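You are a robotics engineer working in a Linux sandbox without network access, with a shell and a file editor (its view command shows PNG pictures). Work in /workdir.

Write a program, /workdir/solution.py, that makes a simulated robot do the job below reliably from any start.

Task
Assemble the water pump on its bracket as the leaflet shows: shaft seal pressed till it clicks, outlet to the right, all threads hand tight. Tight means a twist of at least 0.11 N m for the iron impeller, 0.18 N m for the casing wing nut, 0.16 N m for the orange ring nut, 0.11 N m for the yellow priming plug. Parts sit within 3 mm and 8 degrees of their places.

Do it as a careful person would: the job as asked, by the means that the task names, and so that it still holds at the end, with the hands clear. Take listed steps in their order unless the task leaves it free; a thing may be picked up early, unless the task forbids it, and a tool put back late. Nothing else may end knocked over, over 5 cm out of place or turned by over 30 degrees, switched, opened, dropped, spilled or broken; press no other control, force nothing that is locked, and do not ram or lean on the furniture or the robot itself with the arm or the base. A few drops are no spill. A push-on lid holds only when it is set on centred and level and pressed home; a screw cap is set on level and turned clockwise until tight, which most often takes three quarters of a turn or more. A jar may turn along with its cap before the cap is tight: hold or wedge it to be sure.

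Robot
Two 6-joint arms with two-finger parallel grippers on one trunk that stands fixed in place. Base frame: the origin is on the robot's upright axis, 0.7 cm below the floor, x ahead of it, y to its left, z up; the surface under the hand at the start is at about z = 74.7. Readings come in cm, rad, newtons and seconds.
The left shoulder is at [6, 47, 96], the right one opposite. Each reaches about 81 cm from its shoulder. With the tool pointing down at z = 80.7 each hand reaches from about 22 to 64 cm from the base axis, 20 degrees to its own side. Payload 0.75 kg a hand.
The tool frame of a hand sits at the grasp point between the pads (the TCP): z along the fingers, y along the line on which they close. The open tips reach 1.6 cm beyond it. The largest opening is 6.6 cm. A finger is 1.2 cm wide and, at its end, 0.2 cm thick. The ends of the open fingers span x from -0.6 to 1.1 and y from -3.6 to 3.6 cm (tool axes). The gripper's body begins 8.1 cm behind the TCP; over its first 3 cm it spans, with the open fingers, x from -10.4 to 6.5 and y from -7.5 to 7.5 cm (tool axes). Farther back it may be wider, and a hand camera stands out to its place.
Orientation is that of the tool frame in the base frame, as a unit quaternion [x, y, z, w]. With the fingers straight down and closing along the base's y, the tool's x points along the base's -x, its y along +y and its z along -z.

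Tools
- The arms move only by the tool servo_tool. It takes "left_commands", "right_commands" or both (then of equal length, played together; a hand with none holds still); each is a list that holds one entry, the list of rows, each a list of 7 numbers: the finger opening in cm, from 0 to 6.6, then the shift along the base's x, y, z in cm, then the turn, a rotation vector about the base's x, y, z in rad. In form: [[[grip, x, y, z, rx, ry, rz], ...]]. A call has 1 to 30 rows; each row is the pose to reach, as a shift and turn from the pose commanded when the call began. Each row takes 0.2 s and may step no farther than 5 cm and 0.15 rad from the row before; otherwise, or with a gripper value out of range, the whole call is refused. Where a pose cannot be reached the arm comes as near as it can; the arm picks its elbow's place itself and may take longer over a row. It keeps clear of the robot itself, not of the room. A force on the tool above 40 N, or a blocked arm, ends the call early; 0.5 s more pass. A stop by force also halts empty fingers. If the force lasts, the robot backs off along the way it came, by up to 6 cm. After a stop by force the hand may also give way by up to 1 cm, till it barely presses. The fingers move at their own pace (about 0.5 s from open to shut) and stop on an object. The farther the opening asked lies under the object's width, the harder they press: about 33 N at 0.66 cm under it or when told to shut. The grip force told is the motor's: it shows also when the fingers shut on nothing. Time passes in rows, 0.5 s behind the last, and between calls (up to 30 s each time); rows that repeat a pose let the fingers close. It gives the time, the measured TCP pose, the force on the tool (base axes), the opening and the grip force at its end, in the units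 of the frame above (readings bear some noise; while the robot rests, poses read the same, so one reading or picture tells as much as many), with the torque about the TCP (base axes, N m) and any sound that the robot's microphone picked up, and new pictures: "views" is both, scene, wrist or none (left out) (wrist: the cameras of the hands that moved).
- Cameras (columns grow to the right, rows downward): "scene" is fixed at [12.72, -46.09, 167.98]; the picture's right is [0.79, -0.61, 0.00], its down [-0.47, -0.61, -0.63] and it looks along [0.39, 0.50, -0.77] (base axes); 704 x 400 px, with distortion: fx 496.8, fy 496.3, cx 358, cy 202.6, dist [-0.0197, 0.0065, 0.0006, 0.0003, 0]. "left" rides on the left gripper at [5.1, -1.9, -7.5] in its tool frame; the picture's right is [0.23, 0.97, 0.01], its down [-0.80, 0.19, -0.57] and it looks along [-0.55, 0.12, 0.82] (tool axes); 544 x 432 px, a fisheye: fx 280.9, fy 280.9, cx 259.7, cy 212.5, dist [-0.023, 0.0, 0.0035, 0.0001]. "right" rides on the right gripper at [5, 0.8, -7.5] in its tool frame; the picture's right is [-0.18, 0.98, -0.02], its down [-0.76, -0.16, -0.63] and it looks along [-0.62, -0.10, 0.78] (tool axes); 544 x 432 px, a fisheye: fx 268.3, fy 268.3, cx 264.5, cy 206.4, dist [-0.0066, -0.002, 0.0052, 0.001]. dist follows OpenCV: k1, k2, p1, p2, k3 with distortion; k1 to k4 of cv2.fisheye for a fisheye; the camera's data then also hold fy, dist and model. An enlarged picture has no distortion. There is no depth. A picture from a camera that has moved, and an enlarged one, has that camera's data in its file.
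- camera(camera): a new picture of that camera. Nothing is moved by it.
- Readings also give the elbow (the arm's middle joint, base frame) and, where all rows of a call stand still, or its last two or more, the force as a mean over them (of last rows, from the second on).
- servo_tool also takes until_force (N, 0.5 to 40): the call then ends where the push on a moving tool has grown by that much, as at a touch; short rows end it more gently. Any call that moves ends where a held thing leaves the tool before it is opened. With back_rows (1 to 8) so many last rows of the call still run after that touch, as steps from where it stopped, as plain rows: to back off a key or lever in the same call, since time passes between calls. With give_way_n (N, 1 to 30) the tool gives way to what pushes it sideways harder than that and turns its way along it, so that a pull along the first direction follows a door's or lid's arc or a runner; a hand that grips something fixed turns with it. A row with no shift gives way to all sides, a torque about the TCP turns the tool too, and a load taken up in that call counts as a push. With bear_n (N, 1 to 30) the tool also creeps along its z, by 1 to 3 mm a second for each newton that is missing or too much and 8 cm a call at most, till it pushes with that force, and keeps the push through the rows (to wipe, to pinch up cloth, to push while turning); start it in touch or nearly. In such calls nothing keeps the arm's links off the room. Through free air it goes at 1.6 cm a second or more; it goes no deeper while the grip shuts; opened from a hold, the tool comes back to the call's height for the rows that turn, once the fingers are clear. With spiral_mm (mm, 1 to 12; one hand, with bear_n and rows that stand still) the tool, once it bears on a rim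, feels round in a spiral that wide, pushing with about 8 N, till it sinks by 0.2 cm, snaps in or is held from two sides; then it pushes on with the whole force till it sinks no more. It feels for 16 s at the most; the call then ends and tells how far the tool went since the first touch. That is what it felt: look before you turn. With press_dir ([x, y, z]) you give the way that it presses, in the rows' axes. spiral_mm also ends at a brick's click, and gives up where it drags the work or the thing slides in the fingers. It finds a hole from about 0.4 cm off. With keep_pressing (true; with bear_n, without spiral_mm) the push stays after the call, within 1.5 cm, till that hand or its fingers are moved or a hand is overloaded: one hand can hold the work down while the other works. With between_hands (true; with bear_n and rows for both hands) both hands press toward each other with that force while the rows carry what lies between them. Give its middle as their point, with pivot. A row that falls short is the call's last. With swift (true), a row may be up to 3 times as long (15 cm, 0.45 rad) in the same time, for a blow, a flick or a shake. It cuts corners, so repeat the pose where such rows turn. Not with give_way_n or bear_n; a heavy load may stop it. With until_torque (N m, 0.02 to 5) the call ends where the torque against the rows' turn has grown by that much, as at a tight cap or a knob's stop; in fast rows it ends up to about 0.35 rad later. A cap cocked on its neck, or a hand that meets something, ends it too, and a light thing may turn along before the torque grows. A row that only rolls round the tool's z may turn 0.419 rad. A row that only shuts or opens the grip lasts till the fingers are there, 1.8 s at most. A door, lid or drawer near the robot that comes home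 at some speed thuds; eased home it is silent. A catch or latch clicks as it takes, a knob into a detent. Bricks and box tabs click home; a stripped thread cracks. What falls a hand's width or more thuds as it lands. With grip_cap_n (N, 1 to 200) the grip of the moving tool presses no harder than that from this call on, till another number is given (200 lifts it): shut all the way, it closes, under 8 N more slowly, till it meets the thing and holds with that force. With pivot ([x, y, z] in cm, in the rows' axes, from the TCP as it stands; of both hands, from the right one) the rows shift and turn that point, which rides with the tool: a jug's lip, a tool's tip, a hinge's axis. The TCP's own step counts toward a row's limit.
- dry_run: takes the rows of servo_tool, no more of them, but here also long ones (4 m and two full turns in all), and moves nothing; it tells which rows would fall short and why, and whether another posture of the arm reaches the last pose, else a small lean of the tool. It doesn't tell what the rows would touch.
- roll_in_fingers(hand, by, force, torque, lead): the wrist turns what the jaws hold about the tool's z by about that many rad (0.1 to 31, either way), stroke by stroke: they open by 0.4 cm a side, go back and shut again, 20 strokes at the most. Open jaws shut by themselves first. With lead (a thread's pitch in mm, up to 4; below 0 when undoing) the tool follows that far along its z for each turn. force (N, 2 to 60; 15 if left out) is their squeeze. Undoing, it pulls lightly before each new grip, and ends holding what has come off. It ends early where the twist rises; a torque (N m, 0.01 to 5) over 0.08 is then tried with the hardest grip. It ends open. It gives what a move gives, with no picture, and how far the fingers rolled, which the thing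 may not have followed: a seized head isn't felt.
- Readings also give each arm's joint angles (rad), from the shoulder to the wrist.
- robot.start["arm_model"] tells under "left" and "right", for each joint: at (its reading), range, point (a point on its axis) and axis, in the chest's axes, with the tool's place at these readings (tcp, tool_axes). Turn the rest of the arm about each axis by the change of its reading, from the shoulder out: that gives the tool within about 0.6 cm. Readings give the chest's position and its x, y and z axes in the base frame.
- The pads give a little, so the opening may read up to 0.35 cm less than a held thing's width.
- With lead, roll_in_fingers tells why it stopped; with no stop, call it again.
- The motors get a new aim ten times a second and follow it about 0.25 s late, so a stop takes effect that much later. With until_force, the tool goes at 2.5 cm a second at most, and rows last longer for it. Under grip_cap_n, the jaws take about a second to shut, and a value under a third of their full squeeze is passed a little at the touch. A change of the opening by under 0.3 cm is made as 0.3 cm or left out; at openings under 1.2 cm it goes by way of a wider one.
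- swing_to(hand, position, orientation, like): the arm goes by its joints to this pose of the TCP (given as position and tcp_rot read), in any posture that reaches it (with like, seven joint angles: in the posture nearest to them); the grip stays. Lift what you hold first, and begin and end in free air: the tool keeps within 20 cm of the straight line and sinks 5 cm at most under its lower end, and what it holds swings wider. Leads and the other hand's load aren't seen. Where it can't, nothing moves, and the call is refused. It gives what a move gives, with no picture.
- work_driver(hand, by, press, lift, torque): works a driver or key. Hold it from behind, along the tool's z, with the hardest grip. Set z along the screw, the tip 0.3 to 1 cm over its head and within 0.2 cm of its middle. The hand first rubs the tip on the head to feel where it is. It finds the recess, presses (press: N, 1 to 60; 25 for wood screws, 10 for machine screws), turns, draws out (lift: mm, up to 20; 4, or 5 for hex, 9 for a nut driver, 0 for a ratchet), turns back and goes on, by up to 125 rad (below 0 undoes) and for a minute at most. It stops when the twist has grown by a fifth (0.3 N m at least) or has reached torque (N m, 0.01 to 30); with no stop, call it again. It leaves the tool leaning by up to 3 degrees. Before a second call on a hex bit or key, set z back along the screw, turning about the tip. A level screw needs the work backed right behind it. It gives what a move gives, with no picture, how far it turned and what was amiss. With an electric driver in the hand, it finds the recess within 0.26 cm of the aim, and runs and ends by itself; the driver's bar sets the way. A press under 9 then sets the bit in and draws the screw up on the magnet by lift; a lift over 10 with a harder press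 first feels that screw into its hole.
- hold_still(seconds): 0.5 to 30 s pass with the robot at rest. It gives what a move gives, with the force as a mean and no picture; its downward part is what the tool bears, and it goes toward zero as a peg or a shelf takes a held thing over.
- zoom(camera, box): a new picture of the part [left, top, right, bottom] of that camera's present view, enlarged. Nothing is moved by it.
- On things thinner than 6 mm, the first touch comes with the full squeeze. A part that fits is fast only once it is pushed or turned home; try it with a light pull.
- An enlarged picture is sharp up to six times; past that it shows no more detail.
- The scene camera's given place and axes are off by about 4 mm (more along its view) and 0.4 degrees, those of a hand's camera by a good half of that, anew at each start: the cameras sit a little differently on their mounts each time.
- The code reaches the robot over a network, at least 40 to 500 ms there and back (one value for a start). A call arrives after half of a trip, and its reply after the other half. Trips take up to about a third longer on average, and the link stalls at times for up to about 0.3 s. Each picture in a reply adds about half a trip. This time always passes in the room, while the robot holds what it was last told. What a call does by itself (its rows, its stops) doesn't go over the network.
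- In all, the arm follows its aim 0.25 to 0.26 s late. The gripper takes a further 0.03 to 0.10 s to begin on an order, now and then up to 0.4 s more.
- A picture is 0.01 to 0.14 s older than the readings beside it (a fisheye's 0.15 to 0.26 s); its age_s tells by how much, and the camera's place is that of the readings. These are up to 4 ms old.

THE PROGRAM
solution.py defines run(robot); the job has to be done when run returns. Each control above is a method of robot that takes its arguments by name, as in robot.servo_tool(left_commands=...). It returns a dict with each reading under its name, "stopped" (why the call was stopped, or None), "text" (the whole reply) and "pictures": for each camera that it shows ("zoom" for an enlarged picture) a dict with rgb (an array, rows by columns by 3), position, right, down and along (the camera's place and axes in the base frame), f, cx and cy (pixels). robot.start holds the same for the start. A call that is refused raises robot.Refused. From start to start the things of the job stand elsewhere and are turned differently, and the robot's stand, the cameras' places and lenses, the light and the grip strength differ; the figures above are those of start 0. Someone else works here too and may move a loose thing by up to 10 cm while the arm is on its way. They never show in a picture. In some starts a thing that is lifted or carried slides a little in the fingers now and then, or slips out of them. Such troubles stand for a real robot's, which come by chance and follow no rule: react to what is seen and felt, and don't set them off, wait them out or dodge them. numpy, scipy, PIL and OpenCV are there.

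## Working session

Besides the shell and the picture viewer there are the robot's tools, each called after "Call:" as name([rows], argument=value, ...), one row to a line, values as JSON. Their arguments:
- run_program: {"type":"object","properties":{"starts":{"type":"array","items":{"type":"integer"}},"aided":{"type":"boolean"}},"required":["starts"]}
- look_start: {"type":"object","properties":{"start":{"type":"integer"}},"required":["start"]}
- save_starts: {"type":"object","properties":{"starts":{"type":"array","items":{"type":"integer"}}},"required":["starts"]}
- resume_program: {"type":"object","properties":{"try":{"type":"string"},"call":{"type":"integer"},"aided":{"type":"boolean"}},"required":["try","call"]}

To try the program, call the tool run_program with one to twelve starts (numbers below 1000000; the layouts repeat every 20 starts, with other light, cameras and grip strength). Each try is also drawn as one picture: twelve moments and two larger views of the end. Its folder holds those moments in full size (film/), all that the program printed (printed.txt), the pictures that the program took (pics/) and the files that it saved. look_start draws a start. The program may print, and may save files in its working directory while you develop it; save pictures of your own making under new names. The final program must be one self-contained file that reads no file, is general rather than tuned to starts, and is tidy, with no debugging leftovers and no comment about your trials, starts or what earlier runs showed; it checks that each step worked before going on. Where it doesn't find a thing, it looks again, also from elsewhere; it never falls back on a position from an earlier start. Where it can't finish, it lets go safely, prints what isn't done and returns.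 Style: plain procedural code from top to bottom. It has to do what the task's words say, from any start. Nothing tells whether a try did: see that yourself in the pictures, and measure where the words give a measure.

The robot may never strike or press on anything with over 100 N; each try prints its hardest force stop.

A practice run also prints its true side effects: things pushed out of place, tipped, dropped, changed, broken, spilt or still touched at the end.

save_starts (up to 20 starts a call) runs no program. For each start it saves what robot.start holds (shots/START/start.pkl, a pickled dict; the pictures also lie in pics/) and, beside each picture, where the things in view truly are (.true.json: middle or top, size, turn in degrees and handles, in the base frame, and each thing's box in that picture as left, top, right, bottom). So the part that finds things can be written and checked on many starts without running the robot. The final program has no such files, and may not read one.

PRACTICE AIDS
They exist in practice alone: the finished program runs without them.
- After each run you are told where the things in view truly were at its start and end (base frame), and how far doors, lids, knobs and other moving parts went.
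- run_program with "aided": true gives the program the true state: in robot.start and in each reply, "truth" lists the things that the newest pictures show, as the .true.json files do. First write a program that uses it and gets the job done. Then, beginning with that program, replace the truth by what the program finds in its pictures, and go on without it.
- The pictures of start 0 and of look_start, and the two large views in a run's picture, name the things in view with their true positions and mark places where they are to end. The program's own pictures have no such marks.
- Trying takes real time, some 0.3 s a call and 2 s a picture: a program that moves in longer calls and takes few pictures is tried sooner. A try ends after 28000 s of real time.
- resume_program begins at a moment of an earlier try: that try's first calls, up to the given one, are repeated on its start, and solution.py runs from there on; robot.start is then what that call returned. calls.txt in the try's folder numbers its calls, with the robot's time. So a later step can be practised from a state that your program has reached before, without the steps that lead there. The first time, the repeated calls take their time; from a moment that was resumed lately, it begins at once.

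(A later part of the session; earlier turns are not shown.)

```bash
cd /workdir/dev; wc -l src/*.py; cat src/60_job.py
```

```text
   261 src/10_geometry.py
   140 src/14_solids.py
    56 src/15_shapes.py
   264 src/20_motion.py
   155 src/25_fit.py
   162 src/30_calib.py
   210 src/35_find.py
   146 src/38_search.py
   164 src/40_plan.py
   261 src/45_handle.py
   114 src/50_screw.py
   247 src/60_job.py
  2180 total


# ---------------------------------------------------------------- the job

# A seat's height over the flange; and over that seat, where the part meets its guide, the highest at which it is down,
# and how far it is lowered.
Seat = namedtuple("Seat", "height entry down lowest")
SEATS = {"seal": Seat(0, 2.5, 0.6, 0.25), "shim": Seat(1.16, 1.34, 0.85, 0), "impeller": Seat(1.4, 1.14, 0.85, 0),
         "gasket": Seat(0, 4.5, 1.2, 0.9), "diffuser": Seat(0, 2.8, 0.2, -0.2), "neck ring": Seat(3.2, 1.77, 2.05, 1.72),
         "casing": Seat(0.3, 5.7, 0.3, -0.2), "wing nut": Seat(4.6, 1.4, 1.15, 0.7), "washer": Seat(4.7, 0.33, 0.43, 0.23),
         "plug": Seat(3.72, 1.13, 0.68, 0), "valve": Seat(6.31, 0.72, 0.3, -0.2), "hose tail": Seat(7.33, 1.25, 0.3, -0.2),
         "ring nut": Seat(5.96, 4.03, 0.98, 0)}
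PATIENCE = 7200    # s after which no new step is begun
NO_SEATS = np.zeros((0, 4, 4))
CENTRED = {"gasket": 0.13, "neck ring": 0.22, "washer": 0.28}    # parts that are let go unguided: how far off centre they may lie


def seats_of(name):
    """The poses in which the part may end."""
    kind = kind_of(name)
    place = UP * SEATS[kind].height + (PORT * [1, 1, 0] if kind in ("washer", "plug") else 0)
    if kind == "wing nut":
        place = carry_points(spin(2, STUD_ANGLES[int(name[-1]) - 1]), place + [STUD_CIRCLE, 0, 0])
    return BODY["bracket"]["pose"] @ frame(np.outer([0] if kind == "casing" else ALL_ROUND, UP), place * ROOM["size"])


def on_guide(name, reach=0.3):
    """Whether the part stands upright over its seat, as low as it gets by itself; deep on a thread it cannot be otherwise."""
    kind, pose = BODY[name]["kind"], BODY[name]["pose"]
    *aside, height = (pose - seats_of(name)[0])[:3, 3]
    leeway = np.clip(SEATS[kind].down - height, 0, 0.3) * (kind in TIGHT)
    return norm(aside) < reach + leeway and -0.5 < height < SEATS[kind].down + 0.1 and tilt_of(pose) < 0.25 + leeway


def in_place(name):
    """Whether the part, as it was last seen, sits level in its seat."""
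    pose, seat = BODY[name]["pose"], seats_of(name)[0]
    *aside, height = (pose - seat)[:3, 3]
    return (norm(aside) < CENTRED.get(name, 0.25) and height < 0.3 and tilt_of(pose) < 0.025 + 0.1 * (name != "gasket")
            and (name != "casing" or abs(wrapped(yaw_of(pose) - yaw_of(seat))) < 0.1))


def carry(name, seats=NO_SEATS):
    """Take the part to one of the seats and return the hand that holds it there, or else set it down on an empty place."""
    cost, hand, grip, width, goal = choose_move(name, seats)
    if cost > 55:
        raise Setback(f"no grip reaches the {name}")
    PAST["grips"].append((name, BODY[name]["pose"] @ grip))
    if name == "gasket" and distance_to("impeller", BODY["impeller"]["pose"], skin_of(name, BODY[name]["pose"])).min() < 1.3:
        PAST["eased"].add("impeller")
    take(hand, name, grip, width)
    PAST["places"].pop(name, None)
    if any(np.allclose(goal, seat) for seat in seats):
        PAST["grips"].append((name, goal @ grip))
        LINK["heard"] = ""
        if name == "gasket":
            lay_gasket(hand, goal)
        else:
            insert(hand, name, goal)
        return hand
    set_down(hand, goal)
    look_again(name)
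    return None


def confirm(hand, name, seat):
    """Draw the hand back and see whether the part sits in its place."""
    body = BODY[name]
    rise(hand, max(depth_of(body, tool_pose(hand)) + 2.5, 0.5))
    if name in ("gasket", "neck ring"):
        squeeze(hand, 3 if name == "gasket" else FULL_OPEN)
        body["pose"] = seat
    if not sight(hand, name, 0.4, True):
        raise Setback(f"the {name} is not seen in its place")
    say('SEATED', name, (twist_between(seat, body['pose']) * [57, 57, 0, 10, 10, 10]).round(1), near_truth(body))
    return in_place(name)


def mount(name):
    """Take the part one move further: to a stop on the bench, or into its place, made fast and seen to sit there."""
    body, seat = BODY[name], seats_of(name)[0]
    kind = body["kind"]
    fallen = PAST["places"].get(name, seat[:3, 3])[2] > seat[2, 3] + 5
    there = on_guide(name) if kind in TIGHT else on_guide(name, 0.7) if kind == "gasket" else in_place(name)
    if there and not fallen and (kind != "seal" or clicked()):
        hand = min(HANDS, key=lambda hand: norm((tool_pose(hand) - seat)[:3, 3]))
    elif not (hand := carry(name, seats_of(name))):
        return
    elif kind == "seal":
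        press_home(hand)
    elif kind == "wing nut":
        let_go(hand)
        confirm(hand, name, seat)
    if kind in TIGHT:
        hand = screw_home(hand, name, seat)
        PAST["eased"].update(("wing nut 1", "wing nut 2") * (name == "wing nut 3"))
    elif body["hand"]:
        let_go(hand)
    for _ in range(8):
        if confirm(hand, name, seat) or kind in TIGHT:
            place = body["pose"] if kind == "washer" else seat
            body.update(mounted=True, pose=frame(UP * yaw_of(body["pose"] if kind in WINGED else seat), place[:3, 3]))
            return
        if kind != "gasket" or not on_guide(name, 0.7):
            break
        hand = nudge_gasket(seat)
    raise Setback(f"the {name} does not sit in its place")


def tighten_again(name):
    """Go over a thread that later work may have eased."""
    PAST["eased"].remove(name)
    BODY[name]["mounted"] = False
    mount(name)


def cost_if(name, supposed, planner=choose_move):
    """How hard the part would be to take if other parts were at the supposed poses."""
    actual = {other: BODY[other] for other in supposed if other in BODY and other != name}
    BODY.update({other: dict(body, pose=supposed[other]) for other, body in actual.items()})
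    cost = planner(name, NO_SEATS)[0]
    BODY.update(actual)
    return min(cost, 60)


def hindrances(name):
    """Loose parts that are better moved first: they bar the way to this one, or the growing pump would bar the way to them."""
    def near(other):
        return [part for part in left_over()[1:] if part in BODY and norm((BODY[part]["pose"] - BODY[other]["pose"])[:3, 3]) < 20]

    seats, cost = seats_of(name), cost_if(name, {})
    found = [other for other in near(name) if cost > 15 and cost_if(name, {other: np.eye(4)}) + cost_if(other, {}) < cost - 8]
    if name == "seal" or name == "casing" and np.allclose(choose_move(name, seats)[-1], seats[0]):
        inner = {part: seats_of(part)[0] for part in ORDER[:ORDER.index("casing")]}
        pump = inner | {part: seats_of(part)[0] for part in ("casing", "hose tail")}
        for other in [other for other in near("bracket") if ORDER.index(other) > ORDER.index("casing")]:
            now = cost_if(other, {})
            if now < cost_if(other, pump, plan_carry) - 2 and (name == "casing" or now > 18 or now < cost_if(other, inner) - 1.5):
                found.append(other)
    return found


def look_again(name):
    """Forget the part unless a close look finds it where it is thought to be."""
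    PAST["places"][name] = BODY[name]["pose"][:3, 3]
    inspect(name, BODY.pop(name)["pose"], 2)


def find_again(name):
    """Look for a lost part from all sides of the place where it last was, and then all over the bench."""
    pump = BODY["bracket"]["pose"][:3, 3]
    point = np.r_[PAST["places"].get(name, pump)[:2], ROOM["bench"] + 2]
    views = [snapshot(look_at(point, 7, wish=np.array([np.cos(angle), np.sin(angle), 1.8])))
             for angle in len(PAST["mistakes"]) + ALL_ROUND[::4]]
    if name in PAST["places"] and (search_bench([name], views, point)
                                   or norm(point - pump) < 12 and search(name, views, places_on_pump(name, views), True)):
        return
    for hand in HANDS:
        park(hand)
    views += survey("left") + survey("right")
    if not (search_bench([name], views) or search(name, views, places_on_pump(name, views), True)):
        # it may have been taken for another small part
        small = [other for other in left_over() if other in BODY and radius_of(kind_of(other)) < 2]
        PAST["places"].update({other: BODY.pop(other)["pose"][:3, 3] for other in small})
        search_bench([name, *small], views)
    if name not in BODY:
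        raise Setback(f"the {name} is not to be seen")
    ROOM["edges"] = raised_edges(views)
    map_obstacles()


def lay_down(hand, name):
    """Lift the held part off the pump and put it on the bench."""
    held = BODY[name]["held"]
    BODY[name]["pose"] = tool_pose(hand) @ held
    if not rise(hand, SEATS[kind_of(name)].entry + 1):
        places = resting_poses(name)
        tools = places @ inv(held)
        set_down(hand, places[np.argmin(strain(hand, tools) + tools[:, 2, 2] + 3 * crowding(tools, gap_of(hand), name) ** 2)])


def free_hands():
    """Put down what is held, unless it is on its thread, and draw both hands up."""
    for name, body in BODY.items():
        if body["hand"] and not shut_on_nothing(body["hand"]) and not (body["kind"] in TIGHT and on_guide(name)):
            attempt(lay_down, body["hand"], name)
    for hand in HANDS:
        if load_of(hand) or tool_pose(hand)[2, 3] < ROOM["bench"] + 20:
            let_go(hand)
            rise(hand, 4)


def check_washer():
    """The washer lies loose until the plug is through it: unless the plug may hide it, see that it is still in its place."""
    if "plug" in BODY and norm((BODY["plug"]["pose"] - seats_of("plug")[0])[:3, 3]) > 1.0:
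        look_again("washer")
        if "washer" in BODY:
            BODY["washer"]["mounted"] = on_guide("washer", 0.38)


def attempt(step, *arguments):
    """Carry out a step; tell if it goes wrong. Returns whether it worked."""
    try:
        step(*arguments)
    except Exception as trouble:
        say('SETBACK', trouble, '' if isinstance(trouble, Setback) else 'Error ' + traceback.format_exc())
        print(f"Setback at {LINK['readings']['t']:.0f} s: {trouble}")
        return False
    return True


def assemble():
    """Mount the parts in the leaflet's order; after a setback, look where things are and try anew."""
    tries = dict.fromkeys(ORDER, 0)
    while (due := left_over()) and tries[due[0]] < 12 and LINK["readings"]["t"] < PATIENCE:
        name, step = due[0], mount
        if PAST["eased"] and name in ("diffuser", "washer"):
            name, step = min(PAST["eased"]), tighten_again
        elif missing := [other for other in due if other not in BODY and (other == name or not tries[other])]:
            name, step = missing[0], find_again
        elif movable := [other for other in hindrances(name) if tries[other] < 3]:
            name, step = movable[0], carry
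        tries[name] += 1
        dump(f'{name} {step.__name__}')
        worked = attempt(step, name)
        if not worked:
            attempt(free_hands)
            if name in BODY:
                attempt(look_again, name)
        if name == due[0] == "plug" and (step is find_again or not worked):
            attempt(check_washer)


def left_over():
    return [name for name in ORDER if not BODY.get(name, {}).get("mounted")]


def run(robot):
    begin(robot)
    try:
        if any(attempt(take_stock) for _ in range(3)):
            assemble()
    finally:
        attempt(free_hands)
        for hand in HANDS:
            attempt(park, hand)
        print("Not mounted: " + ", ".join(left_over()) if left_over() else "The pump is assembled.")
```

```bash
cd /workdir/dev; ./lg 035:281 'SETBACK|STATE|SEATED|!!' | tail -60
```

```text
== 035_start281
193 STATE seal mount
221 STATE seal mount
271 !! heard: snap
274 SEATED seal [1.2 .4 0 -.1 .1 -.3] ([50.4, 8.1, 77.7], 117.0, 0)
274 STATE shim mount
315 STATE shim mount
363 SEATED shim [-1.4 -.9 0 -.4 .2 .2] ([50.3, 8.1, 78.3], -2.0, 0)
363 STATE impeller mount
377 !! (left hand): the held thing left the tool
377 SETBACK the impeller does not come up 
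382 STATE impeller mount
513 !! (left hand): the torque grew by the amount asked
518 SEATED impeller [-.4 -.5 0 -.4 -.3 1. ] ([50.4, 8.1, 79.7], -42.0, 0)
518 STATE gasket mount
536 !! (right hand): the held thing left the tool
536 SETBACK the gasket does not come up 
544 STATE gasket find_again
565 STATE gasket mount
615 SEATED gasket [1.4 -.1 0 .3 .6 0 ] ([50.3, 8.1, 77.2], -61.0, 0)
615 STATE diffuser mount
669 SEATED diffuser [-.3 -.1 0 -.3 -.1 .8] ([50.3, 8.1, 79.6], 33.0, 0)
669 STATE neck ring mount
713 SEATED neck ring [1.2 -1.3 0 .3 1.8 -1.3] ([50.3, 8.2, 80.6], None, None)
713 STATE wing nut 2 carry
745 STATE casing mount
813 SEATED casing [0 -.1 0 -.1 -.2 .5] ([50.2, 6.8, 80.7], -97.0, 0)
813 STATE wing nut 1 mount
846 STATE wing nut 1 mount
898 SEATED wing nut 1 [-.2 .8 0 -.6 .1 6.3] ([51.0, 13.9, 83.0], -37.0, 0)
1022 !! (left hand): the torque grew by the amount asked
1027 SEATED wing nut 1 [.1 0 0 -.8 0 2.5] ([51.0, 13.9, 82.4], -10.0, 0)
1027 STATE wing nut 2 mount
1066 SEATED wing nut 2 [0 .2 0 -1. .2 6.5] ([55.0, 4.7, 83.0], -37.0, 0)
1298 SEATED wing nut 2 [-.5 -3. 0 1.3 .9 -.8] ([55.0, 4.7, 82.4], 37.0, 0)
1298 STATE wing nut 3 mount
1337 SEATED wing nut 3 [.4 -.3 0 .2 .4 6.6] ([45.1, 5.8, 83.0], -172.0, 0)
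1467 !! (left hand): the torque grew by the amount asked
1472 SEATED wing nut 3 [2.7 1.6 0 0 .2 .4] ([45.1, 5.8, 82.4], -92.0, 0)
1472 STATE wing nut 1 tighten_again
1482 !! (left hand): the torque grew by the amount asked
1487 SEATED wing nut 1 [.1 .3 0 -.5 .4 .8] ([51.0, 13.9, 82.4], 3.0, 0)
1487 STATE wing nut 2 tighten_again
1499 SEATED wing nut 2 [.3 0 0 -.3 .7 .7] ([55.0, 4.7, 82.4], 28.0, 0)
1499 STATE washer mount
1540 SEATED washer [-.2 0 0 -.9 .2 1.2] ([49.8, 1.9, 81.8], -127.0, 0)
1540 STATE plug mount
1542 SETBACK the plug is not where it was 
1550 STATE plug find_again
1583 STATE plug mount
1614 STATE plug mount
1644 STATE plug mount
1675 STATE plug mount
1706 STATE plug mount
1741 STATE plug mount
1771 STATE plug mount
1807 STATE plug mount
1844 STATE plug mount
1875 STATE plug mount
```

```bash
cd /workdir/dev; ./lg 035:281 '.' 1540-1920 200 | head -120
```

```text
== 035_start281
1540 SEATED washer [-.2 0 0 -.9 .2 1.2] ([49.8, 1.9, 81.8], -127.0, 0)
1540 STATE plug mount
1540 plan plug .00 ('right', True, ([38., 52.]), (.5)) 5.24 
1542 sight plug [.71 .92 92.48 -2.03 21.29 -.16] -.23
1542 SETBACK the plug is not where it was 
1547 inspect plug [36.49 -16.93 1.43] tilt 93.42 -.43
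1550 inspect plug [34.88 -17.62 .28] tilt 62.69 -.43
1550 STATE plug find_again
1572 inspect plug [38.14 -32.25 1.46] tilt 65.87 -.25
1575 inspect plug [32. -10.02 .55] tilt 62.81 -.11
1578 inspect plug [32.02 -11.83 1.51] tilt 121.24 .21
1583 inspect washer [49.69 2.43 8.08] tilt .08 .05
1583 STATE plug mount
1583 plan plug .00 ('right', False, ([1., 1.]), (2.2)) 18.16 
1583 plan plug .25 ('right', False, ([12., 12.]), (2.2)) 18.24 
1583 plan plug -.25 ('right', False, ([1., 1.]), (2.2)) 18.15 
1583 plan plug .55 ('right', False, ([12., 12.]), (2.2)) 18.24 
1583 plan plug -.55 ('right', False, ([1., 1.]), (2.2)) 18.14 
1586 sight plug [-.01 -.01 .67 .66 .89 .42] .20
1590 sight plug [-.03 .01 .11 -.14 .23 .06] .17
1598 at grip [-.14 -.22 -1.48] 9.90
1599 gap 2.11 2.17 28.80
1601 watch [2.8 -.7 -.4 .2 -1.8 -.5] .21 -.01
1614 inspect plug [28.3 -3.4 1.73] tilt 120.61 .16
1614 STATE plug mount
1614 plan plug .00 ('right', False, ([3., 3.]), (2.2)) 37.47 
1614 plan plug .25 ('right', False, ([3., 3.]), (2.2)) 37.46 
1614 plan plug -.25 ('right', False, ([3., 3.]), (2.2)) 37.44 
1614 plan plug .55 ('right', False, ([3., 3.]), (2.2)) 37.46 
1614 plan plug -.55 ('right', False, ([3., 3.]), (2.2)) 37.43 
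1616 sight plug [2.86 -2.4 -.88 1.27 -.5 -1.21] .18
1621 sight plug [.19 -.14 -.15 .02 -.14 -.04] .16
1629 at grip [-.51 -.04 -1.11] 8.10
1630 gap 2.11 2.17 29.50
1632 watch [3.8 -.6 -.9 1.1 -1.7 -.5] .23 -.02
1644 inspect plug [28.5 -5.64 1.48] tilt 120.70 .23
1644 STATE plug mount
1644 plan plug .00 ('right', False, ([1., 1.]), (2.2)) 37.83 
1644 plan plug .25 ('right', False, ([1., 1.]), (2.2)) 37.83 
1644 plan plug -.25 ('right', False, ([1., 1.]), (2.2)) 37.83 
1644 plan plug .55 ('right', False, ([1., 1.]), (2.2)) 37.89 
1644 plan plug -.55 ('right', False, ([1., 1.]), (2.2)) 37.84 
1646 sight plug [-.69 -.88 1.93 .51 -.47 .79] .16
1651 sight plug [-.71 -3. 1.59 .2 -.02 -.01] .15
1659 at grip [.46 .31 1.31] 3.10
1660 gap 2.11 2.24 28.80
1662 watch [-.7 .1 .5 -.1 .2 -.5] .22 -.04
1675 inspect plug [28.45 -5.27 1.5 ] tilt 120.65 .25
1675 STATE plug mount
1675 plan plug .00 ('left', False, ([12., 12.]), (2.2)) 37.99 
1675 plan plug .25 ('left', False, ([1., 1.]), (2.2)) 38.07 
1675 plan plug -.25 ('left', False, ([12., 12.]), (2.2)) 38.00 
1675 plan plug .55 ('left', False, ([1., 1.]), (2.2)) 38.64 
1675 plan plug -.55 ('left', False, ([12., 12.]), (2.2)) 38.07 
1678 sight plug [-1. -2.41 2.38 .34 -2.14 1.38] .19
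1682 sight plug [.18 .41 -.49 -.06 -.06 .29] .17
1692 at grip [-.1 -1.38 1.84] 2.20
1693 gap 2.11 2.24 28.90
1695 watch [.1 1.2 0 .6 -1. -.2] .15 -.03
1706 inspect plug [29.19 -5.74 1.62] tilt 121.21 .20
1706 STATE plug mount
1706 plan plug .00 ('right', False, ([1., 1.]), (2.2)) 19.38 
1706 plan plug .25 ('right', False, ([11., 11.]), (2.2)) 18.90 
1706 plan plug -.25 ('right', False, ([1., 1.]), (2.2)) 20.23 
1706 plan plug .55 ('right', False, ([3., 3.]), (2.2)) 18.61 
1706 plan plug -.55 ('right', False, ([1., 1.]), (2.2)) 20.69 
1709 sight plug [-.73 9.84 -5.43 -1.12 .37 -.39] .17
1716 sight plug [.13 -.33 -.14 -.02 .43 -.15] .21
1726 at grip [.59 .08 -4.02] 9.80
1727 gap 2.11 2.17 29.20
1729 watch [-1. -.5 -.1 -.2 .2 -.2] .22 -.03
1741 inspect plug [27.82 -4.02 1.53] tilt 120.64 .20
1741 STATE plug mount
1741 plan plug .00 ('right', False, ([13., 13.]), (2.2)) 38.17 
1741 plan plug .25 ('right', False, ([5., 5.]), (2.2)) 38.03 
1741 plan plug -.25 ('right', False, ([13., 13.]), (2.2)) 38.17 
1741 plan plug .55 ('right', False, ([5., 5.]), (2.2)) 38.02 
1741 plan plug -.55 ('right', False, ([13., 13.]), (2.2)) 38.59 
1743 sight plug [1.61 -.02 -.7 -.7 -2.31 1.84] .17
1749 sight plug [.26 -.51 .12 .29 -.08 .13] .13
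1756 at grip [1.11 -.15 .43] 4.00
1757 gap 2.11 2.24 29.10
1759 watch [-.1 2.1 .3 .4 .3 -.3] .15 -.01
1771 inspect plug [29.27 -3.21 1.65] tilt 120.72 .18
1771 STATE plug mount
1771 plan plug .00 ('left', False, ([34., 34.]), (2.2)) 40.29 
1771 plan plug .25 ('right', False, ([24., 24.]), (2.2)) 39.12 
1771 plan plug -.25 ('left', False, ([34., 34.]), (2.2)) 39.89 
1771 plan plug .55 ('right', False, ([24., 24.]), (2.2)) 39.36 
1771 plan plug -.55 ('right', False, ([13., 13.]), (2.2)) 39.19 
1774 sight plug [-1.42 -5.66 -3.42 -.56 .55 -1.38] .20
1780 sight plug [-.36 -.44 -.06 .27 -.21 .1 ] .21
1791 at grip [.11 -1.59 1.43] 4.60
1792 gap 2.11 2.24 29.10
1794 watch [-.3 -.4 -.7 .5 2.5 0 ] .23 -.04
1807 inspect plug [29.4 -3.62 1.53] tilt 121.01 .22
1807 STATE plug mount
1807 plan plug .00 ('left', False, ([12., 12.]), (2.2)) 40.16 
1807 plan plug .25 ('right', False, ([24., 24.]), (2.2)) 38.91 
1807 plan plug -.25 ('left', False, ([34., 34.]), (2.2)) 40.65 
1807 plan plug .55 ('right', False, ([24., 24.]), (2.2)) 39.49 
1807 plan plug -.55 ('right', False, ([8., 8.]), (2.2)) 39.46 
1809 sight plug [-1.88 -6.1 -4.42 -1.14 -.51 .16] .27
1816 sight plug [-.23 -.3 -.03 .07 .3 .16] .25
1829 at grip [-.66 -.24 .96] 3.50
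1830 gap 2.11 2.24 29.00
1832 watch [1.7 .1 -1.6 -.4 -.1 -.4] .29 -.00
1844 inspect plug [28.54 -3.46 1.51] tilt 120.93 .25
1844 STATE plug mount
1844 plan plug .00 ('right', False, ([35., 35.]), (2.2)) 39.39 
1844 plan plug .25 ('right', False, ([35., 35.]), (2.2)) 39.07 
1844 plan plug -.25 ('right', False, ([24., 24.]), (2.2)) 39.88 
1844 plan plug .55 ('right', False, ([1., 1.]), (2.2)) 39.38 
1844 plan plug -.55 ('right', False, ([37., 37.]), (2.2)) 41.09 
1847 sight plug [.02 -.52 .66 -.64 .34 .55] .21
1852 sight plug [-.13 .34 .14 -.28 .13 -.08] .20
1859 at grip [-1.07 .54 .84] 4.60
1860 gap 2.11 2.24 28.80
1862 watch [.1 -.4 -1. -.1 .1 -.4] .22 -.05
```

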